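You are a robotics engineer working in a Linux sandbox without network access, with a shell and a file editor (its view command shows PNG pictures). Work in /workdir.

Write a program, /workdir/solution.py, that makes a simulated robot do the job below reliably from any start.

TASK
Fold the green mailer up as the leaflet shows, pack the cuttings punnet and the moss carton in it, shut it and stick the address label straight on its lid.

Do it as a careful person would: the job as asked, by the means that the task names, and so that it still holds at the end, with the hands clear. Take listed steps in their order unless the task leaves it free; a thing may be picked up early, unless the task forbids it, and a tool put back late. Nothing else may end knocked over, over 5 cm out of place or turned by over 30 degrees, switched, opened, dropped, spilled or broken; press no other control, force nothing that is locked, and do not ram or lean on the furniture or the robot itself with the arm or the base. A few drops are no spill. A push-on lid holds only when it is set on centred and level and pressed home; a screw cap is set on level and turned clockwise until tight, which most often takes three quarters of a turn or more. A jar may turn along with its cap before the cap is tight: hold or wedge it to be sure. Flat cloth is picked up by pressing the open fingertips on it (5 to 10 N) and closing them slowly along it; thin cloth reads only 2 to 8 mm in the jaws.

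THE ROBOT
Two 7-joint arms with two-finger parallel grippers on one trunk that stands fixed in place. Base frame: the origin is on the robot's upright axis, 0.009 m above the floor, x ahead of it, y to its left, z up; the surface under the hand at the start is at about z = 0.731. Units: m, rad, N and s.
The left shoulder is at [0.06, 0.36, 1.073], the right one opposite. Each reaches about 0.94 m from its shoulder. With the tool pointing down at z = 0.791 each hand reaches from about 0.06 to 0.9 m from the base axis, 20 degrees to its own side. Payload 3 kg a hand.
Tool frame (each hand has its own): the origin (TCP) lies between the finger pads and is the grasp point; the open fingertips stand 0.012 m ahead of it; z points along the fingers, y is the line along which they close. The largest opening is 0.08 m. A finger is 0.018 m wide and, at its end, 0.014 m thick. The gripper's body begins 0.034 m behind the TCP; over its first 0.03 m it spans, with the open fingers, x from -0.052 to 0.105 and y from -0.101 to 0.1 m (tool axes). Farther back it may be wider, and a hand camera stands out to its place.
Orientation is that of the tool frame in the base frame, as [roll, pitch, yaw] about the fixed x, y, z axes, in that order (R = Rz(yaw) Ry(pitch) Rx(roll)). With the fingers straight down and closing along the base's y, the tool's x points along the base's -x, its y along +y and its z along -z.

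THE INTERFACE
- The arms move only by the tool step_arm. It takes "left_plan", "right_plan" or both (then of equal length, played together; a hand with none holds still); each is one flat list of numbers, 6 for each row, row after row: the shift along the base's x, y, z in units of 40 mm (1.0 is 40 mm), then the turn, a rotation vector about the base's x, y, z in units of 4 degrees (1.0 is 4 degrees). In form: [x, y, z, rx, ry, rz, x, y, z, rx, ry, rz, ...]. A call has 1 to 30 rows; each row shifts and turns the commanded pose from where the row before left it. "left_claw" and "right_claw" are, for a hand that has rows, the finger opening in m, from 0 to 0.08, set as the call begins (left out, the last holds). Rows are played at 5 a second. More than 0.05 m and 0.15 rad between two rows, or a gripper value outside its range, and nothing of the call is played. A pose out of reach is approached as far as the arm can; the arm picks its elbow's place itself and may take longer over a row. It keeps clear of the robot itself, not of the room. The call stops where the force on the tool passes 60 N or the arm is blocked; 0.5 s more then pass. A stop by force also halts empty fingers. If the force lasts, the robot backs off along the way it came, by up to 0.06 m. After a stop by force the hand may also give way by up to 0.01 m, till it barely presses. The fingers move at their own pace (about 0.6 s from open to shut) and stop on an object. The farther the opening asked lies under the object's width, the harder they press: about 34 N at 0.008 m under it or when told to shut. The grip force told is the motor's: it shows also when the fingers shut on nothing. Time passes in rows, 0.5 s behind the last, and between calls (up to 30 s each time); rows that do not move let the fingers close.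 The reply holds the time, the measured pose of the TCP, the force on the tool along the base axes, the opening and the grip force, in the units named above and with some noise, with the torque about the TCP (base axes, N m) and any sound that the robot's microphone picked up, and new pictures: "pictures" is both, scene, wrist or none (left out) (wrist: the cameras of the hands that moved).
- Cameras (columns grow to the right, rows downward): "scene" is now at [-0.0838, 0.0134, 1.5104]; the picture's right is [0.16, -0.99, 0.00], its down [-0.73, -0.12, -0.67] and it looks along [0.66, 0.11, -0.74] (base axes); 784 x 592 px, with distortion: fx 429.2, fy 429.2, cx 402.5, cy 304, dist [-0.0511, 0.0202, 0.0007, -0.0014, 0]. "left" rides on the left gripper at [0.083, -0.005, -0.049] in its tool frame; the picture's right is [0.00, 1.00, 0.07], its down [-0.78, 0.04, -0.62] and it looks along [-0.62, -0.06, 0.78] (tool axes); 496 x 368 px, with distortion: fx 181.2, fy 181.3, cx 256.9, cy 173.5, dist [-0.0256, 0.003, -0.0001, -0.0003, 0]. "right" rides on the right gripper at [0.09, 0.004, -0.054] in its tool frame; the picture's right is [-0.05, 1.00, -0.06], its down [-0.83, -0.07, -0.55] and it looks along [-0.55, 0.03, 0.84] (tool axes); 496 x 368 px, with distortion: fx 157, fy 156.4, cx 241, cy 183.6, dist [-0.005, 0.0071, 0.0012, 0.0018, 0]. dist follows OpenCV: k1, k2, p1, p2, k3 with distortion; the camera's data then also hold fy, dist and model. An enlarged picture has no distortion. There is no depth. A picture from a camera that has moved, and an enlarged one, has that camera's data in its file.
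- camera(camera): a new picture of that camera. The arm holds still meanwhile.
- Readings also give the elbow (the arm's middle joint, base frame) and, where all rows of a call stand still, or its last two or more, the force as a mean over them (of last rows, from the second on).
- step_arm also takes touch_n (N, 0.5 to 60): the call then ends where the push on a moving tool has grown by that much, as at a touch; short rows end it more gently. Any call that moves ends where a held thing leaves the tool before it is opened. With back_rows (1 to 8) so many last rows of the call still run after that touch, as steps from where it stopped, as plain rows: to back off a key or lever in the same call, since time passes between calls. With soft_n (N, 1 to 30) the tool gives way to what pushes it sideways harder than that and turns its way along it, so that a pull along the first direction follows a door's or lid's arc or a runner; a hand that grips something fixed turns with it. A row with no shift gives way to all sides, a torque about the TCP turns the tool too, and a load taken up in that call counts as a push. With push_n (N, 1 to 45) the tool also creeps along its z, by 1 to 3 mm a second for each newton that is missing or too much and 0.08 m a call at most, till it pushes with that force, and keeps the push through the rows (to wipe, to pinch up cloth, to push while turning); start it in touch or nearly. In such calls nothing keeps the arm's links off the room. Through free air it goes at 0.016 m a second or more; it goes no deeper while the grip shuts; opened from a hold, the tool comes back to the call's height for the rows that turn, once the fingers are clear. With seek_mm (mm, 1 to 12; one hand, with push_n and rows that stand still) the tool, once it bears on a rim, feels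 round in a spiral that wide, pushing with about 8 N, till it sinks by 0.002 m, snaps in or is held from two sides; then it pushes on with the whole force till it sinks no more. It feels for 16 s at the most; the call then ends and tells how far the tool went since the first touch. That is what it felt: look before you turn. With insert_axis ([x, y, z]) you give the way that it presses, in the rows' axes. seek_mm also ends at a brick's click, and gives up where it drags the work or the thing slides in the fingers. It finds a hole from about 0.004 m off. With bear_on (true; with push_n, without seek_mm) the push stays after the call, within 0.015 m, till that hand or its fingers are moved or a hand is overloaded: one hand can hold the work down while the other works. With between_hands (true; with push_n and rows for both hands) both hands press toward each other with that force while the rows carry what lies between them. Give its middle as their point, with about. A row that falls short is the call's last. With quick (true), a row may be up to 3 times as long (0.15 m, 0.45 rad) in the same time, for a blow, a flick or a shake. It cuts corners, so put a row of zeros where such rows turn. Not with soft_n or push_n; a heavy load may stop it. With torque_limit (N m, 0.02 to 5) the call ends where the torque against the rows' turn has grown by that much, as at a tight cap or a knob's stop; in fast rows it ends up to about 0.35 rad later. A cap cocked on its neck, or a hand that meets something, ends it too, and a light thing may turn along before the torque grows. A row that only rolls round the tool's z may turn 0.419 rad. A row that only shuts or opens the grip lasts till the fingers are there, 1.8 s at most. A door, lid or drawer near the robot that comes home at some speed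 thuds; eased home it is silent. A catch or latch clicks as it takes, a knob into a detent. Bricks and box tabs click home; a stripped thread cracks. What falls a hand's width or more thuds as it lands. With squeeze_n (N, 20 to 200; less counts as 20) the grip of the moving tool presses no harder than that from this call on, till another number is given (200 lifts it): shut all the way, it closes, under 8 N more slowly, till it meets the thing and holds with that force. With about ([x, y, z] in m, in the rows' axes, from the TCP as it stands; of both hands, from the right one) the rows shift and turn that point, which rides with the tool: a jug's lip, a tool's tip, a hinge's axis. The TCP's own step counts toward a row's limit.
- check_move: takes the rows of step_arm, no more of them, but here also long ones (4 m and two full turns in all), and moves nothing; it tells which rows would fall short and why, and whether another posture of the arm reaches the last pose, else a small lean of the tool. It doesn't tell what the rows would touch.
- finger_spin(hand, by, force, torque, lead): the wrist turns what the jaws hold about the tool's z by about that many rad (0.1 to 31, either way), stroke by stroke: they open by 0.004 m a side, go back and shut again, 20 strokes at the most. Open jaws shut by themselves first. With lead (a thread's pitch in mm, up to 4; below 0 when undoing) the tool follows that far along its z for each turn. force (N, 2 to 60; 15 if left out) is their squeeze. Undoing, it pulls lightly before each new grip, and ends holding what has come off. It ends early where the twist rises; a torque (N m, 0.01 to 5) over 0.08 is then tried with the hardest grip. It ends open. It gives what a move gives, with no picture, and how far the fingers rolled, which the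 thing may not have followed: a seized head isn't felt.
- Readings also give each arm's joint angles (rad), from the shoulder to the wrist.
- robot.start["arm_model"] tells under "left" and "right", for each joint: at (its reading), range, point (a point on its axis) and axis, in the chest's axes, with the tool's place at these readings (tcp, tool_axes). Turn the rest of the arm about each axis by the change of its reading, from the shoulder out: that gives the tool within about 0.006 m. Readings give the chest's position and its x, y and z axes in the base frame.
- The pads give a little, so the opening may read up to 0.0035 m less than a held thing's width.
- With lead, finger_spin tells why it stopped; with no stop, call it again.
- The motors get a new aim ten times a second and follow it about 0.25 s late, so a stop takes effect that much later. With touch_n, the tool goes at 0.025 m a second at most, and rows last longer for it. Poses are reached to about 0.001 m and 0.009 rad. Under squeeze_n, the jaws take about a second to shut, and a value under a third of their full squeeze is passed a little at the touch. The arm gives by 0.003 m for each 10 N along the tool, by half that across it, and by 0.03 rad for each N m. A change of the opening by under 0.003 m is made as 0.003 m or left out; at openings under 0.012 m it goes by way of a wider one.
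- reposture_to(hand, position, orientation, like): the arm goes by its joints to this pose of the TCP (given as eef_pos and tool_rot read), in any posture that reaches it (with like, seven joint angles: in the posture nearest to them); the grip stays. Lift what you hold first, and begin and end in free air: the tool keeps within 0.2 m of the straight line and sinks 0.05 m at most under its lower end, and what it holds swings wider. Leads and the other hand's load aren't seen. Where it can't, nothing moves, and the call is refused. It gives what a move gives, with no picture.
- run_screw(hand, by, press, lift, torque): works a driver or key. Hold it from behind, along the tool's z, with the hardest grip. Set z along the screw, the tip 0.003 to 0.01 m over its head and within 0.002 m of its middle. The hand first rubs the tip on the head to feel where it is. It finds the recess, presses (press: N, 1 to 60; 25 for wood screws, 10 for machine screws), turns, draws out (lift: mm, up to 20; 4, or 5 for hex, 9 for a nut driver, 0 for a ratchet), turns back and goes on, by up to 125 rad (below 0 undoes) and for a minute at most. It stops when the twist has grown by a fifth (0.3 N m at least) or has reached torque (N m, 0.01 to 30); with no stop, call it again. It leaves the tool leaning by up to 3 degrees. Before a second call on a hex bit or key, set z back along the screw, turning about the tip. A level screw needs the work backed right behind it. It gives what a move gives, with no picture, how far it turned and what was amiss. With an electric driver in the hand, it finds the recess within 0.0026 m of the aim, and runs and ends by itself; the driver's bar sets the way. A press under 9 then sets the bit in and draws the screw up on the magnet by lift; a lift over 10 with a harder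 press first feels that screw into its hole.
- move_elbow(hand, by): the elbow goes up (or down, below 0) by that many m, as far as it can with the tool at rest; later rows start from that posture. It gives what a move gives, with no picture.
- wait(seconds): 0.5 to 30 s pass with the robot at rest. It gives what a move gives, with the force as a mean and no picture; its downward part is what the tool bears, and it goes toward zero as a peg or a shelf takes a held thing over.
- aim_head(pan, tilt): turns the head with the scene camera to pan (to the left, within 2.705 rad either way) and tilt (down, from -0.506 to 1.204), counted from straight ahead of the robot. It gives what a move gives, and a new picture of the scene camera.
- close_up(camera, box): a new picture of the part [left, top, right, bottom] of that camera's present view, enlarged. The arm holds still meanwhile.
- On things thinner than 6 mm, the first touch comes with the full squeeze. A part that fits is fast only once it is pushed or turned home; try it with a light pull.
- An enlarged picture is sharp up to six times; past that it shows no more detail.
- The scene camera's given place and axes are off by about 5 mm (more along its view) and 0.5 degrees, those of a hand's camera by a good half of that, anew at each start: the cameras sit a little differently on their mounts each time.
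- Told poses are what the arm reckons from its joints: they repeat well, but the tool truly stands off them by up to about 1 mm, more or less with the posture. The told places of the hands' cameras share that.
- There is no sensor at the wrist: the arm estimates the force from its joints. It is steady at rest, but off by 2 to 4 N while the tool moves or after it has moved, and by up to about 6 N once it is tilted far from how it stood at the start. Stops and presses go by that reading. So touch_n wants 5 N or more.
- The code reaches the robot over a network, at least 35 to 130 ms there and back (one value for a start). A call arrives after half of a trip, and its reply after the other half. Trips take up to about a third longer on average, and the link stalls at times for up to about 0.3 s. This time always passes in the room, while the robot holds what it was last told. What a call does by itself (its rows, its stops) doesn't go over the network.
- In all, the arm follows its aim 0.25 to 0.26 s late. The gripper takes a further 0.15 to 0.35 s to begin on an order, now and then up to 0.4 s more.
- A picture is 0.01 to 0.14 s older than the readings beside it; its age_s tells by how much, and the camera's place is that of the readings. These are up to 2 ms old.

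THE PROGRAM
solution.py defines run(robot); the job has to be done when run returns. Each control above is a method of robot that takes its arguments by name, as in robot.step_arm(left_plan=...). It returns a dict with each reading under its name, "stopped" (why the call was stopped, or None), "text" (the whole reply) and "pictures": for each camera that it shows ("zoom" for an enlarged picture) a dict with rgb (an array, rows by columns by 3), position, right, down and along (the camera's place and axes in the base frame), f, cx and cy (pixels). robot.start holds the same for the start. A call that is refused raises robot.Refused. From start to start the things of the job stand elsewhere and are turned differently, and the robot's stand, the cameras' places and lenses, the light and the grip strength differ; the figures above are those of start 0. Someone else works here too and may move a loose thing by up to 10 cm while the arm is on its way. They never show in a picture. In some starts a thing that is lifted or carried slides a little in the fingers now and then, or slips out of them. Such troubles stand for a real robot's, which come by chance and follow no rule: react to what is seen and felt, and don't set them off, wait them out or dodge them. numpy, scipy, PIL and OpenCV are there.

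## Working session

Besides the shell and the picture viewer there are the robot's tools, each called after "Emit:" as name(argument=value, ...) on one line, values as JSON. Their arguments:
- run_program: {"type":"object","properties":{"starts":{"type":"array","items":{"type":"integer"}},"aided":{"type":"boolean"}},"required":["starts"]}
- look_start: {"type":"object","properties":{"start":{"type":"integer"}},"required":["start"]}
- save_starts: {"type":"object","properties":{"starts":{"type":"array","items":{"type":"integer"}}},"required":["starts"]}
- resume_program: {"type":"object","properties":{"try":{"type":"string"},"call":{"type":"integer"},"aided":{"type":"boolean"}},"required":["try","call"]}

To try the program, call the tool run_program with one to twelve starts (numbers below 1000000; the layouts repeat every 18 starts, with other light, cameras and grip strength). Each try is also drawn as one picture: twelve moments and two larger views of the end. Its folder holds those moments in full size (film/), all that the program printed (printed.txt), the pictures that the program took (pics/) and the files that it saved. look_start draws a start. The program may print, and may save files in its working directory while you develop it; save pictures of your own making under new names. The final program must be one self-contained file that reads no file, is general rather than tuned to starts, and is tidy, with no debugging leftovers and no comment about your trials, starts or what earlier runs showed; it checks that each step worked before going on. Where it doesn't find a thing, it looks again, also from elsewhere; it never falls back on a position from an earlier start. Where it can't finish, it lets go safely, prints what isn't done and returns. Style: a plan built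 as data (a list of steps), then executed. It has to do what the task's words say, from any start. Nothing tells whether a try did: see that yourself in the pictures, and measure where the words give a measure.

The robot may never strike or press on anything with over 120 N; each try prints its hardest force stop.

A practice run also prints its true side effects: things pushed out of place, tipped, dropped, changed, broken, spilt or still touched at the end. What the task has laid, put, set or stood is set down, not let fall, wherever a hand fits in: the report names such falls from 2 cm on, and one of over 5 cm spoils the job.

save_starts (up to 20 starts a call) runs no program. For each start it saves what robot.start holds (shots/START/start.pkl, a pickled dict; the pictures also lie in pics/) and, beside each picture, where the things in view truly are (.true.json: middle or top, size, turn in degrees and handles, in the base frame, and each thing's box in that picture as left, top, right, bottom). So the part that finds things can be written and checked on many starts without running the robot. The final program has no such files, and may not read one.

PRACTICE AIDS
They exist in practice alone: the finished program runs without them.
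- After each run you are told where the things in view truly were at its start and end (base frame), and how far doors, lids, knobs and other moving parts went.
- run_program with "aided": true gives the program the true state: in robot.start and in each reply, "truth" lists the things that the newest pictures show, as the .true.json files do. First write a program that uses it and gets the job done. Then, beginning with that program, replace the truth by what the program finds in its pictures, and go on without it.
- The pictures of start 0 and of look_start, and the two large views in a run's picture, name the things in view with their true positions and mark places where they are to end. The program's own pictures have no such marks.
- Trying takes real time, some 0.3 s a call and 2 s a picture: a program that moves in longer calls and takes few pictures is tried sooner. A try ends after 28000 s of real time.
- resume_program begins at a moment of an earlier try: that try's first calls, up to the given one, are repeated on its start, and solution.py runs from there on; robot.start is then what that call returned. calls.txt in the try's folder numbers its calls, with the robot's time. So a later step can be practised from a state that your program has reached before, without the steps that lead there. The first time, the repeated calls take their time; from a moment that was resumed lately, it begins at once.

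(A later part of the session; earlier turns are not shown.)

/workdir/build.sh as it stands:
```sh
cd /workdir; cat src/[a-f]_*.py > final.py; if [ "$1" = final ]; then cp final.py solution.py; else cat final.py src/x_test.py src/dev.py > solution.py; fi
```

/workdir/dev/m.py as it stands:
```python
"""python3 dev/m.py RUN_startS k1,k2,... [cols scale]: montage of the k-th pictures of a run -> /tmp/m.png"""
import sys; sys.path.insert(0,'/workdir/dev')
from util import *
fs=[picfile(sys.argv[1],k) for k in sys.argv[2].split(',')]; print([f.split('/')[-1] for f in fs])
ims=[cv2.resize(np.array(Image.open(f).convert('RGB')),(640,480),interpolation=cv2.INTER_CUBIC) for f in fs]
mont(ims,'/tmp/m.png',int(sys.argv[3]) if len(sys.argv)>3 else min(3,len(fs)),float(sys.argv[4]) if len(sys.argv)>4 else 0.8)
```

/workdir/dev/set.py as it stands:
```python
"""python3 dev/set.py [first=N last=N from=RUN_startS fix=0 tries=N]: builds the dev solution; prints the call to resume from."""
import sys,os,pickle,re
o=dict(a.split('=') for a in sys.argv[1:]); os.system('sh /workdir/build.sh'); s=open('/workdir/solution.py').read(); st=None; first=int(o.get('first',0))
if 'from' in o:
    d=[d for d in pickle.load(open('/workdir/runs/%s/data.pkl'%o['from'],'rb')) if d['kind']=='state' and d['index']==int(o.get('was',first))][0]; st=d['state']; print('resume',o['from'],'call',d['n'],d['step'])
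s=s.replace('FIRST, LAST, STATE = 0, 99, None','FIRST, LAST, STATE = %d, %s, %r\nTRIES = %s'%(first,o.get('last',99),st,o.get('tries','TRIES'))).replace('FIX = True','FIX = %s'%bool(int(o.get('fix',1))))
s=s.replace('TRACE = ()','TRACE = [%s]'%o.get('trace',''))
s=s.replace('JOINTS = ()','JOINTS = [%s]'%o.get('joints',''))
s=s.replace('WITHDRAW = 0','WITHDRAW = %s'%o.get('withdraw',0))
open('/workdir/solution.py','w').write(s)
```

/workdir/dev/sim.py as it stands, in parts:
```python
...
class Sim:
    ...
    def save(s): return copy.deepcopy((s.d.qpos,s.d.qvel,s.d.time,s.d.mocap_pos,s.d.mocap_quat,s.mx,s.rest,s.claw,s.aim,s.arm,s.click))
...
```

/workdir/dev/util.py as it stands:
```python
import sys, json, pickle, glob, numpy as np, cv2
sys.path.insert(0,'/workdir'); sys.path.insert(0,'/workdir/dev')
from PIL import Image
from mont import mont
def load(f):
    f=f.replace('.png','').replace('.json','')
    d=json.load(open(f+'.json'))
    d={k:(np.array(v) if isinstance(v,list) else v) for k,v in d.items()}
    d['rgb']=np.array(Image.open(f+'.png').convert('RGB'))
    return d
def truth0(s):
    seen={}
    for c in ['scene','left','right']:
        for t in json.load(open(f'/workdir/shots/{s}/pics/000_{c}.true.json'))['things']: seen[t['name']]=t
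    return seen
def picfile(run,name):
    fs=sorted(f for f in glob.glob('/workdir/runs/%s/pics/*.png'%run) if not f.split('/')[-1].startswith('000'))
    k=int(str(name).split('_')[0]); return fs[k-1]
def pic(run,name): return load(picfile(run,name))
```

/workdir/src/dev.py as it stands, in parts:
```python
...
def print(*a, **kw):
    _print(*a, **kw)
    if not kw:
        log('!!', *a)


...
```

Emit:
resume_program(try="075_start149", call=497, aided=true)

```text
start 149: the program ran to its end; ended at 973 s after 91 calls; force stops 0; side effects: none; picture: runs/076_start149/film.png
truly, at the start (base frame, m): green mailer middle [0.608, 0.361, 0.736], turned -168.0 degrees; cuttings punnet middle [0.576, 0.036, 0.745], turned -162.0 degrees; green mailer inside top [0.609, 0.357, 0.737], turned -168.0 degrees; moss carton middle [0.51, -0.251, 0.743], turned -84.0 degrees; address label middle [0.543, -0.083, 0.81], turned -71.0 degrees; green mailer right outer wall middle [0.491, 0.336, 0.736], turned to -0.0 degrees (shut 90.0, open 0.0); green mailer right front ear middle [0.486, 0.418, 0.736], turned to -0.0 degrees (shut 90.0, open 0.0); green mailer front wall middle [0.591, 0.442, 0.736], turned to 0.0 degrees (shut 90.0, open 0.0); label feeder middle [0.586, -0.068, 0.772], turned -71.0 degrees; green mailer right wall top middle [0.457, 0.328, 0.736], turned to -0.0 degrees (shut 90.0, open 0.0); green mailer right back ear middle [0.52, 0.259, 0.736], turned to 0.0 degrees (shut 90.0, open 0.0); green mailer back wall middle [0.626, 0.28, 0.736], turned to -0.0 degrees (shut 90.0, open 0.0); green mailer right inner wall middle [0.424, 0.321, 0.736], turned to -0.0 degrees (shut 90.0, open 0.0); green mailer left front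 ear middle [0.696, 0.464, 0.736], turned to -0.0 degrees (shut 90.0, open 0.0); green mailer left outer wall middle [0.725, 0.387, 0.736], turned to -0.0 degrees (shut 90.0, open 0.0); green mailer right lid wing middle [0.545, 0.179, 0.736], turned to 0.0 degrees (shut 90.0, open 0.0)
truly, at the end (base frame, m): address label middle [0.543, -0.083, 0.81], turned -71.0 degrees; clear pane middle [0.507, -0.448, 0.79], turned -116.0 degrees; clear pane middle [0.47, -0.43, 0.79], turned -116.0 degrees; clear pane middle [0.54, -0.464, 0.79], turned -116.0 degrees; clear pane middle [0.572, -0.48, 0.79], turned -116.0 degrees; corner post middle [0.648, -0.487, 0.801], turned -107.0 degrees; corner post middle [0.659, -0.452, 0.801], turned -107.0 degrees; corner post middle [0.638, -0.522, 0.801], turned -107.0 degrees; green mailer left wall top middle [0.479, 0.274, 0.799], turned to 90.8 degrees (shut 90.0, open 0.0); corner post middle [0.67, -0.417, 0.801], turned -107.0 degrees; pane holder middle [0.521, -0.455, 0.747], turned -116.0 degrees; green mailer left outer wall middle [0.479, 0.277, 0.768], turned to 89.6 degrees (shut 90.0, open 0.0); green mailer left inner wall middle [0.479, 0.27, 0.768], turned to 88.5 degrees (shut 90.0, open 0.0); post holder middle [0.654, -0.469, 0.748], turned -107.0 degrees; green mailer lid middle [0.474, 0.189, 0.797], turned to 91.4 degrees (shut 90.0, open 0.0); light switch rocker middle [0.892, 0.33, 1.187], turned to 7.0 degrees (shut -7.0, open 7.0)
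truly, parts that move: green mailer right outer wall turns from 90 (shut) to 0 (open) degrees: -0 at the start, -1.8 to 90.4 on the way, 89.6 at the end; green mailer right front ear turns from 90 (shut) to 0 (open) degrees: -0 at the start, -11.1 to 149.9 on the way, 89.4 at the end; green mailer front wall turns from 90 (shut) to 0 (open) degrees: 0 at the start, 0 to 141.8 on the way, 89.3 at the end; green mailer right wall top turns from 90 (shut) to 0 (open) degrees: -0 at the start, -0.3 to 91.8 on the way, 91.4 at the end; green mailer right back ear turns from 90 (shut) to 0 (open) degrees: 0 at the start, -23.2 to 153.4 on the way, 89.4 at the end; green mailer back wall turns from 90 (shut) to 0 (open) degrees: -0 at the start, -0 to 146.1 on the way, 91.1 at the end; green mailer right inner wall turns from 90 (shut) to 0 (open) degrees: -0 at the start, -0 to 107.3 on the way, 87.9 at the end; green mailer left front ear turns from 90 (shut) to 0 (open) degrees: -0 at the start, -11.1 to 153.8 on the way, 89.4 at the end
The mailer is folded, packed, shut and labelled.
```

```bash
cd /workdir; cat runs/076_start149/log.txt | cut -c1-200
```

```text
1 894s STEP 23 shut the lid | before: 0 0
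4 895s p1 l -127,-10,85 g55 F-1,1,-2 o0,0,-1 box=2,-1,1,1,0 fw=90 bw=89 l=-54 lfe=89 lbe=89 low=90 lwt=90 liw=89 llw=98 rwt=92
7 897s p3 r 250,1,150 g76 F0,0,-1 o-1,1,-2
10 898s p5 r 250,1,150 g76 F0,0,-1 o-1,1,-2
13 901s p7 l -249,-10,150 g55 F0,-1,-1 o1,1,0 rfe=89 rbe=89 row=90 riw=88 rlw=99
16 904s p9 l -250,0,149 g55 F-2,0,-1 o1,1,0
19 904s   look 011 0.82 d=-0.1,-0.3,0.6 tf=66? 
22 909s p14 l -113,-8,59 g55 F-2,0,-2 o-1,-2,0 box=0,0,1,1,0
25 911s p16 l -92,-8,59 g55 F-3,0,-3 o0,-2,0 L=266,83,75,23,0
28 912s p18 l -97,-8,81 g55 F-2,1,-3 o0,0,0
31 913s p20 l -86,-8,81 g55 F-2,0,-2 o0,0,0
34 915s p22 l -85,-6,74 g55 F-2,-1,19 o0,0,0
37 918s p24 r 101,181,213 g55 F1,0,0 o-1,0,18
40 920s p26 r 11,181,182 g55 F1,0,0 o-1,0,18
43 926s p28 r 8,5,139 g55 F1,1,3 o-1,0,18 C=-5,2,33,0,0 l=24 tf=108
46 930s p30 r 8,-15,87 g55 F1,-2,4 o-1,0,19 l=59 tf=113
49 932s p32 r 8,-15,85 g56 F4,-4,10 o-2,0,18 l=68 tf=106
52 933s p34 r 7,-19,81 g63 F0,2,4 o-1,0,18 l=71 tf=103
55 935s p36 r 8,-24,79 g72 F1,5,3 o-1,0,19
58 937s p38 l -126,-7,87 g55 F-1,2,-2 o1,3,4 C=-5,0,33,0,0
61 939s p40 r 7,-25,77 g71 F7,0,27 o-1,1,-2
64 950s p42 r 8,-27,67 g71 F4,1,9 o-1,1,-3 box=0,-2,1,0,0 P=-8,3,13,179,0 C=17,7,33,0,0 l=92 tf=88 llw=139
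67 953s p44 r 8,-29,84 g71 F1,-1,0 o-1,1,-3 P=-9,0,13,179,0 C=18,5,33,0,0
70 955s p46 r 250,-29,150 g71 F0,-1,0 o-1,1,-3
73 957s p48 r 250,-1,150 g71 F0,-1,-1 o-1,1,-3
77 958s   look 050 0.86 d=0.5,0.7,-0.4 llw=139(94) 
80 963s p53 l -125,-3,265 g55 F0,0,0 o1,0,0 L=268,87,75,23,0
83 966s p55 l -252,11,375 g80 F0,-1,1 o0,0,0
87 968s p57 r 252,3,265 g71 F-1,-1,-1 o0,0,1
90 972s p59 r 626,66,375 g80 F-1,0,0 o0,1,-2
91 973s !! The mailer is folded, packed, shut and labelled.
91 973s END
```

```bash
cd /workdir; sed -n 1,75p src/b_vision.py; python3 - <<'E'
import json,glob
out=[]
for n in range(18):
    T={}
    for f in glob.glob(f'/workdir/shots/{n}/pics/*.true.json'):
        d=json.load(open(f)); d=d if isinstance(d,list) else d.get('things',d)
        for t in d: T[t['name']]=t
    out.append([[round(1000*v) for v in T[k]['size']] if k in T else None for k in ('cuttings punnet','moss carton')])
print(out)
E
python3 dev/set.py first=21 last=21 from=075_start148 trace=21 fix=0
```

```text
# ---------------------------------------------------------------- the things

CARD = 3.0
HALF_DEPTH, HALF_LENGTH, WALL = 51.5, 88.0, 63.0
EAR_HINGE, WING_HINGE, LID, TUCK, SIDE_FLAP = 84.5, 76.0, 99.0, 57.5, 130.7


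def oblong(x0, x1, y0, y1):
    return vec((x0, y0), (x1, y0), (x1, y1), (x0, y1))


def disc(x, y, radius):
    return (x, y) + radius * heading(np.arange(0, 360, 30)).T


def along(outline, spacing):
    """Points spread along a closed outline, and the outline's direction at each."""
    points, ways = [], []
    for a, b in zip(outline, np.roll(outline, -1, axis=0)):
        count = int(np.linalg.norm(b - a) / spacing) + 1
        points += [a + (b - a) * (i + 0.5) / count for i in range(count)]
        ways += [unit(b - a)] * count
    return np.array(points), np.array(ways)


def level(points, z=0):
    return np.insert(np.asarray(points, float), 2, z, axis=-1)


def die_cut():
    """The flat mailer. Each panel has the panel it hangs on, a point and the axis of its crease, and its outline."""
    panels = {
        'base': (None, None, None, oblong(-88, 88, -51.5, 51.5)),
        'front wall': ('base', (0, -51.5), (-1, 0), oblong(-85.5, 85.5, -114.5, -51.5)),
        'back wall': ('base', (0, 51.5), (1, 0), oblong(-85.5, 85.5, 51.5, 114.5)),
        'lid': ('back wall', (0, 114.5), (1, 0), oblong(-78, 78, 114.5, 213.5)),
        'tuck flap': ('lid', (0, 213.5), (1, 0), vec((-73, 213.5), (73, 213.5), (73, 251), (67, 265), (53, 271),
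                                                     (-53, 271), (-67, 265), (-73, 251)))}
    ear = vec((85.5, 54.5), (128, 54.5), (132, 58.5), (132, 97), (108, 111.5), (85.5, 113))
    wing = vec((78, 117), (85, 118), (100, 125), (120, 144), (131, 160), (131, 189.5), (78, 208))
    inner = vec((158, -48.7), (218.7, -46.3), (218.7, 46.3), (158, 48.7))
    for end, side in SIDE.items():
        for name, parent, crease, outline in (('front ear', 'front wall', EAR_HINGE, ear * [1, -1]),
                                              ('back ear', 'back wall', EAR_HINGE, ear),
                                              ('outer wall', 'base', 88, oblong(88, 151, -53, 53)),
                                              ('wall top', end + ' outer wall', 151, oblong(151, 158, -49, 49)),
                                              ('inner wall', end + ' wall top', 158, inner),
                                              ('lid wing', 'lid', WING_HINGE, wing)):
            panels[end + ' ' + name] = parent, (side * crease, 0), (0, -side), outline * [side, 1]
    return panels


def folded(angles):
    """For each panel, the turn and the shift that take it from the flat mailer to where these creases put it."""
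    poses = {'base': (np.eye(3), vec(0, 0, CARD / 2))}
    for name, (parent, point, axis, _) in list(PANELS.items())[1:]:
        axes = poses[parent][0] @ spin(vec(*axis, 0) * angles[name])
        poses[name] = axes, poses[parent][1] + (poses[parent][0] - axes) @ vec(*point, 0)
    return poses


PANELS = die_cut()
RIMS = {name: along(panel[3], 7) for name, panel in PANELS.items()}

# A thing from above: its height, the height of its marks, the grain in which it is sought, its coloured shapes,
# of which the first is its outline, and the turn after which that outline is the same again.
Look = namedtuple('Look', 'height marks grain shapes period', defaults=[180])
DARK_GREEN = vec(55, 70, 65)
PRINT = [(oblong(-26, 26, -38, 38), (220, 215, 210)), (oblong(-21, 21, 25, 34), (130, 128, 125)),
         (oblong(-19, 19, -31, -14), (140, 138, 135))]
LOOKS = {
    'mailer': Look(CARD, CARD, 8, [(panel[3], (50, 100, 65)) for panel in PANELS.values()], 360),
    'punnet': Look(22, 11, 3, [(oblong(-57.5, 57.5, -23, 23), (145, 142, 140)), (disc(-37, 0, 14), (70, 100, 65)),
[[[115, 46, 22], [95, 38, 18]], [[115, 46, 22], [102, 41, 17]], [[115, 46, 22], [101, 41, 17]], [[115, 46, 22], [104, 42, 16]], [[115, 46, 22], [102, 41, 17]], [[115, 46, 22], [106, 42, 18]], [[115, 46, 22], [95, 38, 18]], [[115, 46, 22], [99, 40, 17]], [[115, 46, 22], [98, 39, 16]], [[115, 46, 22], [104, 42, 16]], [[115, 46, 22], [100, 40, 17]], [[115, 46, 22], [107, 43, 17]], [[115, 46, 22], [96, 38, 16]], [[115, 46, 22], [104, 41, 17]], [[115, 46, 22], [93, 37, 17]], [[115, 46, 22], [101, 40, 16]], [[115, 46, 22], [93, 37, 18]], [[115, 46, 22], [99, 40, 18]]]
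resume 075_start148 call 415 pack the punnet
```

Emit:
resume_program(try="075_start148", call=415, aided=true)

```text
start 148: the program ran to its end; ended at 772 s after 70 calls; force stops 0; side effects: none; picture: runs/077_start148/film.png
truly, at the start (base frame, m): green mailer middle [0.574, 0.393, 0.744], turned -55.0 degrees; cuttings punnet middle [0.711, -0.023, 0.754], turned -146.0 degrees; green mailer inside top [0.578, 0.396, 0.746], turned -55.0 degrees; moss carton middle [0.586, 0.096, 0.751], turned 122.0 degrees; address label middle [0.687, 0.115, 0.818], turned -53.0 degrees; label feeder middle [0.723, 0.142, 0.78], turned -53.0 degrees; clear pane middle [0.642, -0.272, 0.795], turned -75.0 degrees; clear pane middle [0.675, -0.263, 0.795], turned -75.0 degrees; clear pane middle [0.711, -0.253, 0.795], turned -75.0 degrees; green mailer left front ear middle [0.446, 0.434, 0.744], turned to -0.0 degrees (shut 90.0, open 0.0); clear pane middle [0.741, -0.245, 0.795], turned -75.0 degrees; green mailer front wall middle [0.507, 0.346, 0.744], turned to 0.0 degrees (shut 90.0, open 0.0); pane holder middle [0.693, -0.258, 0.754], turned -75.0 degrees; green mailer left outer wall middle [0.505, 0.492, 0.744], turned to -0.0 degrees (shut 90.0, open 0.0); green mailer left wall top middle [0.485, 0.52, 0.744], turned to -0.0 degrees (shut 90.0, open 0.0); green mailer right front ear middle [0.569, 0.258, 0.744], turned to -0.0 degrees (shut 90.0, open 0.0)
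truly, at the end (base frame, m): green mailer middle [0.511, 0.261, 0.744], turned -79.0 degrees; cuttings punnet middle [0.512, 0.265, 0.757], turned -81.0 degrees; green mailer inside top [0.515, 0.262, 0.746], turned -79.0 degrees; moss carton middle [0.551, 0.076, 0.751], turned 128.0 degrees; address label middle [0.687, 0.115, 0.818], turned -53.0 degrees; green mailer left lid wing middle [0.575, 0.349, 0.855], turned to 97.8 degrees (shut 90.0, open 0.0); green mailer tuck flap middle [0.636, 0.286, 0.893], turned to 67.0 degrees (shut 90.0, open 0.0); green mailer left wall top middle [0.495, 0.345, 0.807], turned to 90.4 degrees (shut 90.0, open 0.0); green mailer lid middle [0.602, 0.279, 0.836], turned to -53.4 degrees (shut 90.0, open 0.0); green mailer left outer wall middle [0.494, 0.348, 0.776], turned to 89.6 degrees (shut 90.0, open 0.0); green mailer left inner wall middle [0.496, 0.341, 0.776], turned to 88.9 degrees (shut 90.0, open 0.0); green mailer right lid wing middle [0.603, 0.204, 0.855], turned to 96.3 degrees (shut 90.0, open 0.0); green mailer back wall middle [0.562, 0.271, 0.776], turned to 89.2 degrees (shut 90.0, open 0.0); clear pane middle [0.642, -0.272, 0.795], turned -75.0 degrees; green mailer front wall middle [0.46, 0.251, 0.775], turned to 89.3 degrees (shut 90.0, open 0.0); green mailer right wall top middle [0.528, 0.178, 0.807], turned to 90.3 degrees (shut 90.0, open 0.0)
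truly, parts that move: green mailer left front ear turns from 90 (shut) to 0 (open) degrees: -0 at the start, -9.2 to 157.3 on the way, 89.4 at the end; green mailer front wall turns from 90 (shut) to 0 (open) degrees: 0 at the start, 0 to 140.9 on the way, 89.3 at the end; green mailer left outer wall turns from 90 (shut) to 0 (open) degrees: -0 at the start, -2 to 90.4 on the way, 89.6 at the end; green mailer left wall top turns from 90 (shut) to 0 (open) degrees: -0 at the start, -0.4 to 99.3 on the way, 90.4 at the end; green mailer right front ear turns from 90 (shut) to 0 (open) degrees: -0 at the start, -9.2 to 151.5 on the way, 89.4 at the end; green mailer right inner wall turns from 90 (shut) to 0 (open) degrees: -0 at the start, -0 to 106.3 on the way, 89.1 at the end; green mailer left inner wall turns from 90 (shut) to 0 (open) degrees: -0 at the start, -0 to 110.3 on the way, 88.9 at the end; green mailer left back ear turns from 90 (shut) to 0 (open) degrees: 0 at the start, -22.8 to 149.8 on the way, 89.4 at the end
The mailer is folded, packed, shut and labelled.
```

```bash
cd /workdir; cat runs/077_start148/log.txt | cut -c1-200 | head -24
```

```text
1 718s STEP 21 pack the punnet | before: 0 0
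4 720s p1 r 250,1,149 g76 F0,0,0 o0,-1,21 box=1,-2,1,1,0 fw=90 bw=90 l=-53 tf=68 lfe=90 lbe=89 low=90 lwt=90 liw=89 llw=98 rwt=90
7 723s p3 r 321,138,99 g76 F0,0,1 o-1,0,22
8 723s   find punnet 005_right True [-1.  1.] 1
11 725s p6 r 322,134,53 g76 F0,-2,1 o-1,0,21
14 728s p8 r 322,133,9 g76 F-1,0,2 o-1,0,21
17 731s p10 r 322,134,9 g46 F0,0,0 o-1,0,21
20 732s p12 r 322,134,9 g46 F0,0,0 o-1,0,21
23 734s p14 r 322,133,44 g46 F0,0,-1 o-1,0,22 P=314,153,46,-66,0
26 740s p16 r 20,2,91 g46 F-1,0,1 o-1,1,21 P=-1,2,93,0,0 riw=89 rlw=96
29 743s p18 r 20,2,32 g46 F0,1,3 o-1,1,21 P=-1,2,33,0,0 rbe=89 row=90
32 745s p20 r 20,2,22 g46 F0,0,3 o-1,1,21 P=-1,2,23,0,1
35 747s p22 r 20,2,21 g54 F0,-1,3 o0,0,18 box=2,0,1,2,0 P=-1,2,14,0,0 bw=86 rfe=89
39 748s p25 r 20,2,28 g55 F0,0,-2 o0,-1,18
40 748s   rode 024_right [0.58 0.83] (array([-1.,  2., 14.]), 0) (array([191.,  10.,   8.]), 0)
43 750s p28 r 20,2,90 g56 F1,0,0 o0,0,17
46 752s p30 r -10,-11,149 g76 F0,0,0 o1,0,16 bw=89
47 752s   find punnet 032_right True [-1. -0.] 0
50 755s p33 r 249,-10,149 g76 F0,0,0 o1,0,17
53 757s p35 r 250,0,149 g76 F0,-1,0 o0,0,17
56 757s   look 037 0.80 d=0.5,-1.6,0.4 
59 761s p40 l -89,-9,257 g55 F0,1,2 o0,-1,1 box=0,-2,1,0,0 P=-3,0,14,-2,0 C=190,4,8,-153,0 L=176,144,75,26,0
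62 764s p42 l -177,21,367 g80 F0,0,0 o1,-1,2
66 766s p44 r 249,-9,256 g76 F1,1,1 o0,0,1
```

```bash
cd /workdir; python3 dev/m.py 075_start148 108,109,111,115,119,120 3 0.7; sed -n 418,432p runs/075_start148/calls.txt | tr '\n' ';'
```

```text
['457_right.png', '467_right.png', '472_right.png', '480_right.png', '521_right.png', '524_right.png']
418 722.3 s camera;419 723.9 s step_arm;420 726.2 s step_arm;421 728.9 s step_arm;422 730.3 s step_arm;423 731.5 s step_arm;424 737.9 s step_arm;425 740.5 s step_arm;426 741.9 s step_arm;427 744.1 s step_arm;428 744.2 s camera;429 745.4 s step_arm;430 745.5 s camera;431 748.1 s step_arm;432 749.6 s step_arm;
```

View /tmp/m.png

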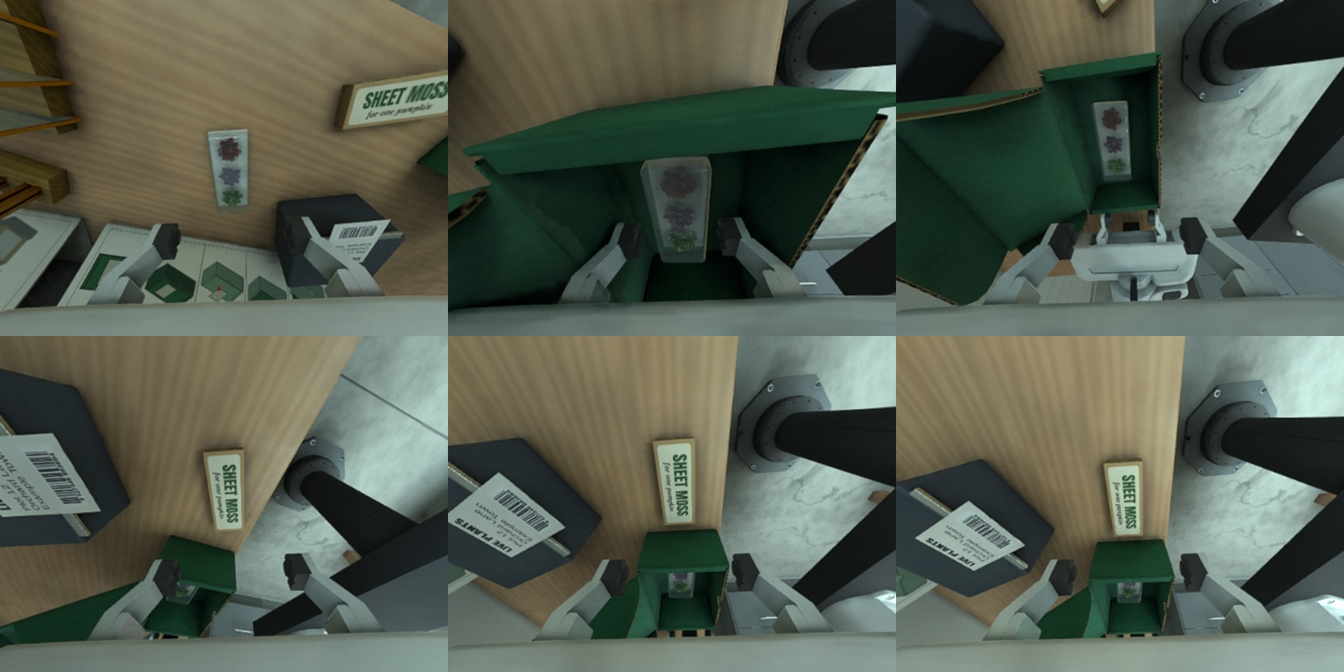

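```bash
cd /workdir; for d in runs/062_* runs/075_* runs/055_* runs/056_*; do echo -n "$(basename $d | sed 's/.*start//'):$(grep -E 'STEP 2[23] ' $d/log.txt | awk '{print $NF}' | tr '\n' ',') "; done; echo; for s in 146 147; do sed -n '/STEP 18/,/STEP 19/p' runs/075_start$s/log.txt | cut -c1-110; done; sed -n '/STEP 18/,/STEP 21/p' runs/075_start160/log.txt | cut -c1-110
```

```text
127:4,10, 130:5,5, 133:4,3, 135:5,6, 136: 137:4,3, 138:4,3, 139:8,9, 140:9,4, 141:5,8, 142:6,7, 143:6,3, 144:4,3, 146:5,5, 147:5,4, 148:21,7, 149:4,4, 150:4,3, 152:4,4, 153:5,4, 154:3,2, 156:5,12, 158:5,5, 160:4,3, 10: 115:4,4, 117: 22:4,3, 10:5,4, 117:7,7, 
366 604s STEP 18 fold the right wing | before: 0 0
376 619s   look 092 0.80  
387 635s   look 095 0.83  
400 665s   look 098 0.47  rlw=79? 
400 665s !! Could not fold the right wing: the right lid wing stands at 79 degrees
429 757s   look 101 0.87  
442 785s   look 104 0.82  
456 820s   look 107 0.74  rlw=94? 
456 820s STEP 19 draw the box near | before: 27 5
346 565s STEP 18 fold the right wing | before: 4 2
357 579s   look 094 0.69  bw=98? l=-16? tf=6? 
368 594s   look 097 0.62  bw=92? l=-5? tf=2? 
381 624s   look 100 0.43  tf=-3? rlw=70? 
381 624s !! Could not fold the right wing: the right lid wing stands at 70 degrees
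412 712s   look 103 0.65  tf=1? 
424 738s   look 106 0.75  
438 772s   look 109 0.77  bw=87? l=2? rlw=97? 
438 772s STEP 19 draw the box near | before: 23 5
368 594s STEP 18 fold the right wing | before: 0 0
378 606s   look 096 0.72  bw=98? l=-17? tf=6? 
389 622s   look 099 0.78  l=-12? 
402 651s   look 102 0.66  bw=92? l=-8? rlw=94? 
402 651s STEP 19 draw the box near | before: 24 4
403 653s STEP 20 fold the tuck flap | before: 3 3
411 666s   look 105 0.61  bw=100? l=-56? 
421 678s   look 108 0.65  bw=116? tf=13? 
424 684s !! Could not fold the tuck flap: the tuck flap is not between the fingers
450 755s   look 111 0.68  l=-49? tf=17? 
461 771s   look 114 0.68  bw=108? l=-36? 
474 806s   look 117 0.64  bw=116? l=-77? tf=2? 
474 806s STEP 21 pack the punnet | before: 25 6
```

```bash
cd /workdir; python3 dev/m.py 075_start146 98,99,100 3 0.7; cp /tmp/m.png /tmp/m1.png; python3 dev/m.py 075_start147 100,101,102 3 0.7; cp /tmp/m.png /tmp/m2.png;  python3 dev/m.py 075_start160 105,106,107 3 0.7; python3 -c "
from PIL import Image; import numpy as np
Image.fromarray(np.vstack([np.array(Image.open(f)) for f in ('/tmp/m1.png','/tmp/m2.png','/tmp/m.png')])).save('/tmp/m.png')"; sed -n 75,314p src/b_vision.py
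```

```text
['432_scene.png', '433_left.png', '434_right.png']
['415_scene.png', '416_left.png', '417_right.png']
['445_scene.png', '446_left.png', '447_right.png']
    'punnet': Look(22, 11, 3, [(oblong(-57.5, 57.5, -23, 23), (145, 142, 140)), (disc(-37, 0, 14), (70, 100, 65)),
                               (disc(0, 0, 14), (85, 75, 95)), (disc(37, 0, 14), (90, 62, 62))]),
    'carton': Look(17, 17, 3, [(oblong(-50, 50, -20, 20), (170, 125, 90)), (oblong(-44, 44, -16, 16), (215, 205, 185)),
                               (oblong(-38, 38, -2, 12), (95, 125, 90)), (oblong(-26, 26, -12, -6), (155, 145, 130))]),
    'feeder': Look(75, 75, 3, [(oblong(-60, 60, -14, 104), (55, 58, 68)), (oblong(-46, 46, -15, -7), (165, 165, 165)),
                               *PRINT], 360),
    'label': Look(0, 0, 2, PRINT)}
CAMERAS = ('scene', 'left', 'right')
MOUNT_LEEWAY = [7] * 3 + [0.7] * 3 + ([3.5] * 3 + [0.4] * 3) * 2
LIKENESS = 0.3
TABLE_THICKNESS = 25


# ---------------------------------------------------------------- seeing

class Picture:
    """A camera's picture. Its mount error is a shift and a turn in the camera's own axes."""

    def __init__(self, camera, data):
        self.camera, self.data = camera, data
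        self.rgb = np.asarray(data['rgb'], np.float32)
        self.place = 1000 * vec(*data['position'])
        self.axes = vec(data['right'], data['down'], data['along'])
        red, green, blue = cv2.split(cv2.GaussianBlur(self.rgb, (0, 0), 0.6))
        self.green = (green - 0.7 * red - 0.3 * blue) / (green + 12)

    def project(self, points, error):
        data = self.data
        local = ((points - self.place) @ self.axes.T - error[:3]) @ spin(error[3:])
        x, y = np.moveaxis(np.clip(local[..., :2] / np.maximum(local[..., 2:], 1), -2.2, 2.2), -1, 0)
        k1, k2, p1, p2, k3 = data.get('dist', np.zeros(5))
        r2 = x * x + y * y
        bulge = 1 + r2 * (k1 + r2 * (k2 + r2 * k3))
        x, y = x * bulge + 2 * p1 * x * y + p2 * (r2 + 2 * x * x), y * bulge + 2 * p2 * x * y + p1 * (r2 + 2 * y * y)
        return np.stack([data['cx'] + data['f'] * x, data['cy'] + data.get('fy', data['f']) * y], axis=-1)


def sample(image, pixels, beyond=0):
    return cv2.remap(image, pixels.astype(np.float32), None, cv2.INTER_LINEAR, borderValue=[beyond] * 4)


def grid(xs, ys):
    return np.stack(np.meshgrid(xs, ys), axis=-1)


def tones(rgb):
    """Brightness and two hues, on scales in which the light only adds a constant."""
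    red, green, blue = np.moveaxis(np.log(rgb + 10), -1, 0)
    return np.stack([green, 2 * (green - red), 2 * (blue - green)], axis=-1).astype(np.float32)


def bareness(rgb, ground):
    """How well the hue matches the bare table's, from 0 to 1."""
    hue = tones(ground)[1:]
    return 1 - np.minimum(np.linalg.norm(tones(rgb)[..., 1:] - hue, axis=-1) / (0.1 + np.linalg.norm(hue) / 2), 1)


def paint(image, outline, colour):
    cv2.fillPoly(image, [np.round(16 * outline).astype(np.int32)], np.ravel(colour).tolist(), shift=4)


def drawing(look, ground, light, grain):
    """How the thing should look on this ground, and where the drawing's first pixel lies in the thing's frame."""
    corners = np.vstack([outline for outline, _ in look.shapes])
    first = corners.min(axis=0) - 3 * look.grain
    width, height = ((corners.max(axis=0) + 3 * look.grain - first) / grain + 1).astype(int)
    image = np.full((3 * height, 3 * width, 3), ground, np.float32)
    for outline, colour in look.shapes:
        paint(image, 3 * (outline - first) / grain + 1, np.minimum(light * vec(*colour), 255))
    return cv2.GaussianBlur(image, (0, 0), 2)[1::3, 1::3], first


class Eyes:
    """Finds things in pictures, and learns how the cameras sit on their mounts."""

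    def __init__(self, robot):
        self.robot = robot
        self.errors = {camera: np.zeros(6) for camera in CAMERAS}

    def take(self, camera):
        return Picture(camera, self.robot.camera(camera=camera)['pictures'][camera])

    def close_up(self, frame, radius):
        """An enlarged picture of the scene camera around this frame."""
        whole = self.take('scene')
        pixels = whole.project(frame.world(level(disc(0, 0, radius))), self.errors['scene'])
        pixels = np.clip(pixels, 0, whole.green.shape[::-1]).astype(int)
        box = [*pixels.min(axis=0).tolist(), *pixels.max(axis=0).tolist()]
        return Picture('scene', self.robot.close_up(camera='scene', box=box)['pictures']['zoom'])

    def top_view(self, picture, frame, points, z=0):
        return sample(picture.rgb, picture.project(frame.world(level(points, z)), self.errors[picture.camera]))

    def ground(self, picture, near):
        """The table's colour around this place: it is the warmest that covers much of it."""
        around = self.top_view(picture, Frame(near, 0), grid(*[np.arange(-240, 240, 8)] * 2)).reshape(-1, 3)
        around = around[around.min(axis=1) > 0]
        if len(around) < 200:
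            raise Trouble('the %s camera does not show the place' % picture.camera)
        warmth = around[:, 0] / around[:, 2]
        return np.median(around[warmth >= np.percentile(warmth, 65)], axis=0)

    def find(self, picture, name, area, extent, on_table=True):
        """The thing's frame, no farther than this (x, y) from the area's origin, or None where nothing looks like it."""
        look = LOOKS[name]
        ground = self.ground(picture, area.origin) if on_table else DARK_GREEN
        light = ground.mean() / 130 if on_table else 1

        def match(template, first, grain, frame, span):
            ends = first + grain * (vec(*template.shape[1::-1]) - 0.5) + span
            points = grid(*[np.arange(a - span, b, grain) for a, b in zip(first, ends)])
            view = self.top_view(picture, frame, points, look.marks)
            view = tones(cv2.GaussianBlur(np.where(view > 0, view, ground), (0, 0), 0.6))
            view[::2] += 0.02
            scores = cv2.matchTemplate(view, tones(template), cv2.TM_CCOEFF_NORMED)
            places = frame.world(level(points[:scores.shape[0], :scores.shape[1]] - first))
            scores[(np.abs(area.local(places)[..., :2]) > extent).any(axis=2)] = -1
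            return scores.max(), Frame(places.reshape(-1, 3)[scores.argmax()], frame.yaw)

        best = area
        for grain, span, turns in ((look.grain, np.hypot(*extent), np.arange(0, 360, 10)),
                                   (look.grain / 3, 14, np.arange(-7, 8))):
            template, first = drawing(look, ground, light, grain)
            score, best = max((match(template, first, grain, best.moved(yaw=by), span) for by in turns),
                              key=lambda found: found[0])
        return Frame(best.origin, wrapped(best.yaw, area.yaw, look.period)) if score > LIKENESS else None

    def rode_along(self, before, after, frame, points):
        """Whether what lay at these points has moved with the camera between two pictures rather than stayed."""
        first = before.project(frame.world(level(points)), self.errors[before.camera])
        views = sample(before.rgb, first), sample(after.rgb, first), self.top_view(after, frame, points)
        _, riding, staying = np.corrcoef([(view - view.mean(axis=(0, 1))).ravel() for view in views])[0]
        return riding > max(staying, 0.5)

    def faces(self, picture, box, angles):
        """For each panel, the height of the face that the camera sees, and that face's outline in the picture."""
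        eye, faces = box.local(picture.place), {}
        for name, (axes, shift) in folded(angles).items():
            z = np.sign((eye - shift) @ axes[:, 2]) * CARD / 2
            corners = box.world(level(PANELS[name][3], z) @ axes.T + shift)
            faces[name] = z, picture.project(corners, self.errors[picture.camera])
        return faces

    def shadow(self, picture, faces, scale):
        mask = np.zeros(scale * np.array(picture.green.shape), np.uint8)
        for _, outline in faces.values():
            paint(mask, scale * outline, 255)
        return mask

    def cover(self, pictures, box, angles):
        """How much green the mailer would cover if it stood and were folded like this, less what else it would."""
        masks = [self.shadow(picture, self.faces(picture, box, angles), 1) > 0 for picture in pictures]
        return sum(np.clip(picture.green[mask] - 0.12, -0.06, 0.12).sum() for picture, mask in zip(pictures, masks))

    def border(self, picture, box, pose, name, z):
        """Where the points along a panel's outline lie in the picture, and the direction across the outline at each."""
        (points, ways), (axes, shift), error = RIMS[name], pose, self.errors[picture.camera]
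        pixels, ahead = (picture.project(box.world(level(p, z) @ axes.T + shift), error) for p in (points, points + ways))
        across = (ahead - pixels)[:, ::-1] * [1, -1]
        return pixels, across / (np.linalg.norm(across, axis=1, keepdims=True) + 1e-9)

    def cut(self, pictures, box, angles, name):
        """How plainly this panel's brown cut edge would show against green on both sides of it."""
        borders = [self.border(picture, box, folded(angles)[name], name, 0) for picture in pictures]
        green = np.vstack([sample(picture.green, pixels[:, None] + vec(-4, 4, 0)[:, None] * across[:, None])
                           for picture, (pixels, across) in zip(pictures, borders)])
        return 60 * np.clip(green[:, :2].min(axis=1, initial=0.25) - green[:, 2], 0, 0.2).sum()

    def edges(self, picture, box, angles, reach):
        """Pairs points of the mailer's expected contour with the nearest places where the green ends."""
        faces, poses = self.faces(picture, box, angles), folded(angles)
        mask, steps, pairs = self.shadow(picture, faces, 3), np.arange(-reach - 2, reach + 2.1, 0.25), {}
        for name, (z, outline) in faces.items():
            pixels, out = self.border(picture, box, poses[name], name, z)
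            out *= np.sign(cv2.contourArea(outline.astype(np.float32), True))
            covered = sample(mask, 3 * (pixels[:, None] + vec(-2.5, 1, 2, 4)[:, None] * out[:, None])) > 127
            green = sample(picture.green, pixels[:, None] + steps[:, None] * out[:, None], np.nan)
            inner, outer = green[:, :-16], green[:, 16:]
            fall = np.where((inner > 0.15) & (outer < 0.13), green[:, 5:-11] - green[:, 11:-5], 0)
            peak = np.argmax(fall * (1 - 0.4 * (steps[8:-8] / reach) ** 4), axis=1)
            good = covered[:, 0] & ~covered[:, 1:].any(axis=1) & (fall.max(axis=1) > 0.05)
            if good.any():
                pairs[name] = level(RIMS[name][0][good], z), (pixels + steps[8 + peak, None] * out)[good], out[good]
        return pairs

    def fit(self, pictures, box, angles, leeway, calibrate=False):
        """Fits the mailer's frame and creases to its contour; leeway tells how far x, y, z, yaw and creases may be off.

        Gives the frame, the angles and the share of the contour points seen that agree with them.
        """
        creases, errors = [name for name in angles if name in leeway], dict(self.errors)
        spread = vec(*leeway['frame'], *(leeway[name] for name in creases), *(MOUNT_LEEWAY if calibrate else []))

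        def moved(change):
            change = change * spread
            if calibrate:
                self.errors = {c: errors[c] + by for c, by in zip(CAMERAS, change[-18:].reshape(3, 6))}
            return box.moved(*change[:4]), {**angles, **{name: angles[name] + by for name, by in zip(creases, change[4:])}}

        def misses(change, found):
            frame, bends = moved(change)
            poses, parts = folded(bends), [[]]
            for picture, pairs in zip(pictures, found):
                if pairs:
                    points = np.vstack([pair[0] @ poses[name][0].T + poses[name][1] for name, pair in pairs.items()])
                    pixels, out = (np.vstack([pair[i] for pair in pairs.values()]) for i in (1, 2))
                    expected = picture.project(frame.world(points), self.errors[picture.camera])
                    parts.append(((expected - pixels) * out).sum(axis=1))
            return np.concatenate(parts)

        def costs(change, found, scale):
            miss = misses(change, found)
            return np.r_[np.sign(miss) * np.sqrt(np.log1p((miss / scale) ** 2)), change]

        change = np.zeros(len(spread))
        for reach in (10, 6, 3, 2):
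            found = [self.edges(picture, *moved(change), reach) for picture in pictures]
            change = least_squares(costs, change, args=(found, reach / 3), max_nfev=8).x
        left = np.abs(misses(change, [self.edges(picture, *moved(change), 10) for picture in pictures]))
        return (*moved(change), np.sum(left < 1.2) / (len(left) + 40))

    def table(self, picture, near):
        """The frame of the table's front left corner, from the lines along which its hue begins."""
        ground = self.ground(picture, near)

        def beginning(frame, points, places):
            view = self.top_view(picture, frame, points)
            match = bareness(view, ground) * np.minimum(view[..., 0] / ground[0], 0.8) ** 2
            hidden = ndimage.maximum_filter((view.min(axis=2) <= 0) | (view[..., 1] > 1.2 * view[..., 0]), (9, 1))
            rise = np.ma.diff(np.ma.array(match, mask=hidden), axis=0).filled(0).mean(axis=1)
            return (*max(zip(ndimage.gaussian_filter1d(rise, 2), places)), frame.yaw)

        frame = Frame(near, -90)
        for ys, turns in ((np.arange(-420, 0, 3), np.arange(-30, 30)), (np.arange(-30, 30), np.arange(-2, 2, 0.2))):
            points = grid(np.arange(-150, 750, 6), ys)
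            _, front, yaw = max(beginning(frame.moved(yaw=by), points, ys) for by in turns)
            frame = Frame(frame.origin, yaw).moved(0, front)
        xs, eye = np.arange(-480, -60, 3), frame.local(picture.place)
        left = beginning(frame, grid(xs, np.arange(50, 450, 6)).swapaxes(0, 1), xs)[1]
        return frame.moved(left, -TABLE_THICKNESS * eye[1] / eye[2])
```

View /tmp/m.png

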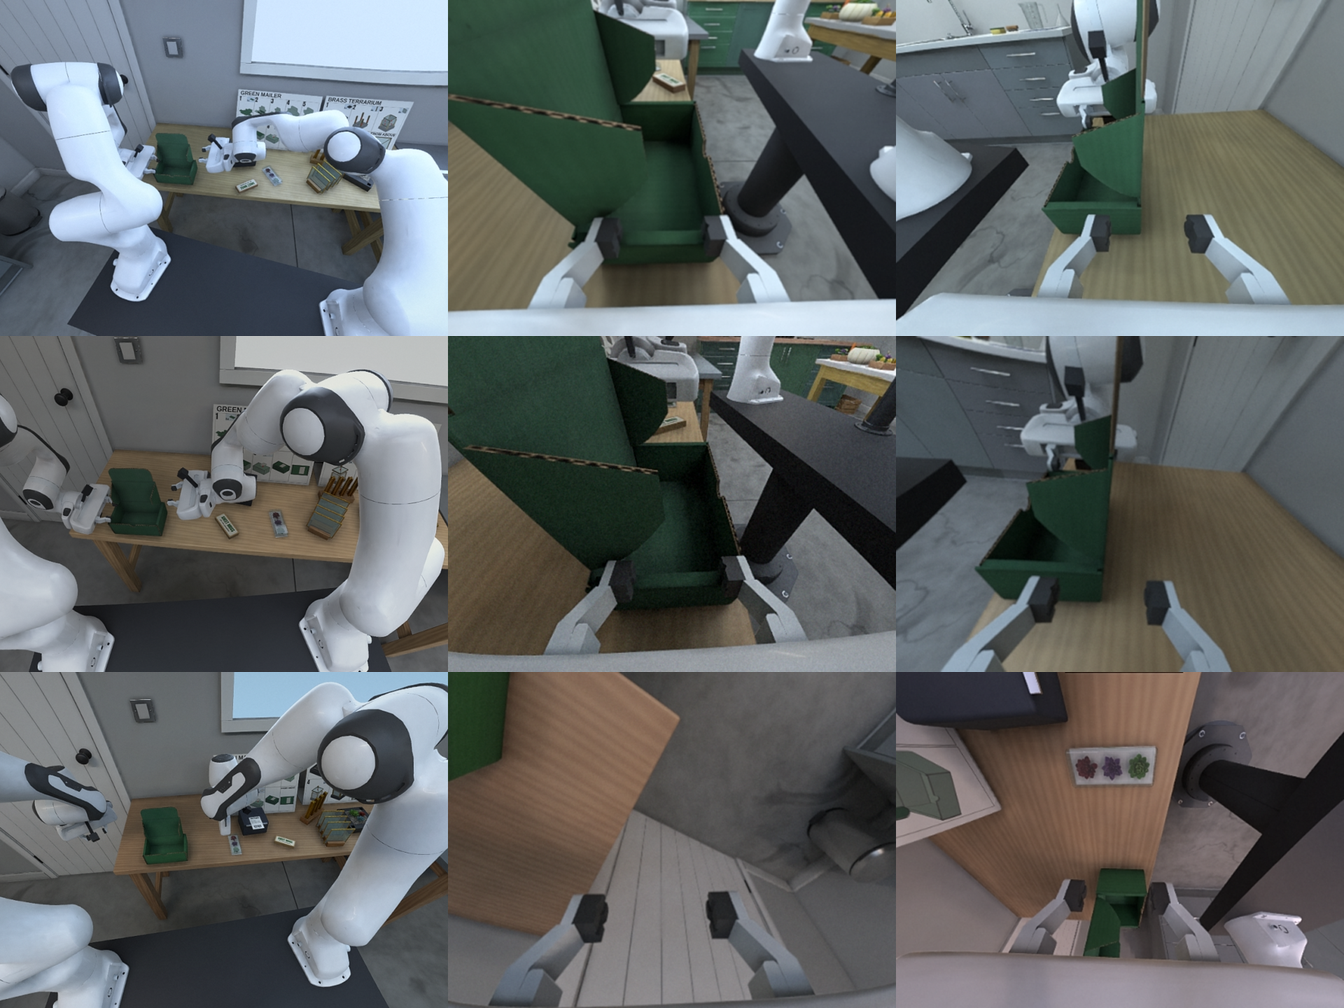

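```bash
cd /workdir; cat dev/relook.py; cat dev/util.py | head -40
```

```text
"""python3 dev/relook.py 'runglob' [step substring] [draw]: replays Job.look offline with final.py and compares with the truth."""
from util import *
import os, importlib.util
os.system('cd /workdir; cat src/a_motion.py src/b_vision.py src/c_bench.py src/d_job.py src/e_steps.py src/f_plan.py > /tmp/cur.py')
sp=importlib.util.spec_from_file_location('cur','/tmp/cur.py'); S=importlib.util.module_from_spec(sp); sp.loader.exec_module(S)
def short(k): return ''.join(w[0] for w in k.split())
def looks(pattern, step=''):
    for f in sorted(glob.glob('/workdir/runs/%s/data.pkl'%pattern)):
        for d in pickle.load(open(f,'rb')):
            if d['kind']=='look' and step in d['step']: yield f.split('/')[-2],d
def mkjob(run,d):
    job=S.Job.__new__(S.Job); job.eyes=S.Eyes(None); job.eyes.errors=dict(d['errors']); job.box=S.Frame(*d['box']); job.angles=dict(d['angles'])
    job.pics={c:S.Picture(c,pic(run,f)) for c,f in zip(S.CAMERAS,d['files'])}; job.eyes.take=lambda c: job.pics[c]; return job
def true_state(job,d):
    T=d['T']; t=T['green mailer']
    return S.Frame([*1000*np.array(t['centre'][:2]),job.box.origin[2]],t['yaw']),{k:(T[k]['now'] if k in T else v) for k,v in job.angles.items()}
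def report(job,d,keys=(),tol=6):
    b,a=true_state(job,d); o='d=%.1f,%.1f,%.1f%s'%(*job.box.local(b.origin)[:2],S.wrapped(b.yaw-job.box.yaw),'' if 'green mailer' in d['fresh'] else '?')
    return o+''.join(' %s=%.0f%s(%.0f)'%(short(k),a[k],'' if k in d['fresh'] else '?',job.angles[k]) for k in a if k in keys or (abs(a[k]-job.angles[k])>tol and k in d['fresh']))
def draw(job,box=None,angles=None,size=(496,368)):
    out=[]
    for c,p in job.pics.items():
        im=np.clip(p.rgb*1.8,0,255).astype(np.uint8); k=3; im=cv2.resize(im,None,fx=k,fy=k,interpolation=cv2.INTER_CUBIC); F=job.eyes.faces(p,box or job.box,angles or job.angles)
        for z,o in F.values(): cv2.polylines(im,[np.round((o+.5)*k).astype(np.int32)],True,(255,0,255),1)
        pts=np.vstack([o for _,o in F.values()])*k; lo=np.clip(pts.min(0)-60,0,None).astype(int); hi=(pts.max(0)+60).astype(int)
        out.append(cv2.resize(im[lo[1]:hi[1],lo[0]:hi[0]] if im[lo[1]:hi[1],lo[0]:hi[0]].size else im,size,interpolation=cv2.INTER_AREA))
    return np.hstack(out)
if __name__=='__main__':
    rows=[]
    for run,d in looks(sys.argv[1],sys.argv[2] if len(sys.argv)>2 else ''):
        job=mkjob(run,d)
        try: job.look(d['worked'],d.get('states',({},))); f=''
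        except S.Trouble: f='FAILED'
        print(run,d['files'][0][:3],d['step'][:22],report(job,d,d['worked'] or ()),f); len(sys.argv)>3 and rows.append(draw(job))
    if len(sys.argv)>3: Image.fromarray(np.vstack(rows[:4])).save('/tmp/m.png')
import sys, json, pickle, glob, numpy as np, cv2
sys.path.insert(0,'/workdir'); sys.path.insert(0,'/workdir/dev')
from PIL import Image
from mont import mont
def load(f):
    f=f.replace('.png','').replace('.json','')
    d=json.load(open(f+'.json'))
    d={k:(np.array(v) if isinstance(v,list) else v) for k,v in d.items()}
    d['rgb']=np.array(Image.open(f+'.png').convert('RGB'))
    return d
def truth0(s):
    seen={}
    for c in ['scene','left','right']:
        for t in json.load(open(f'/workdir/shots/{s}/pics/000_{c}.true.json'))['things']: seen[t['name']]=t
    return seen
def picfile(run,name):
    fs=sorted(f for f in glob.glob('/workdir/runs/%s/pics/*.png'%run) if not f.split('/')[-1].startswith('000'))
    k=int(str(name).split('_')[0]); return fs[k-1]
def pic(run,name): return load(picfile(run,name))
```

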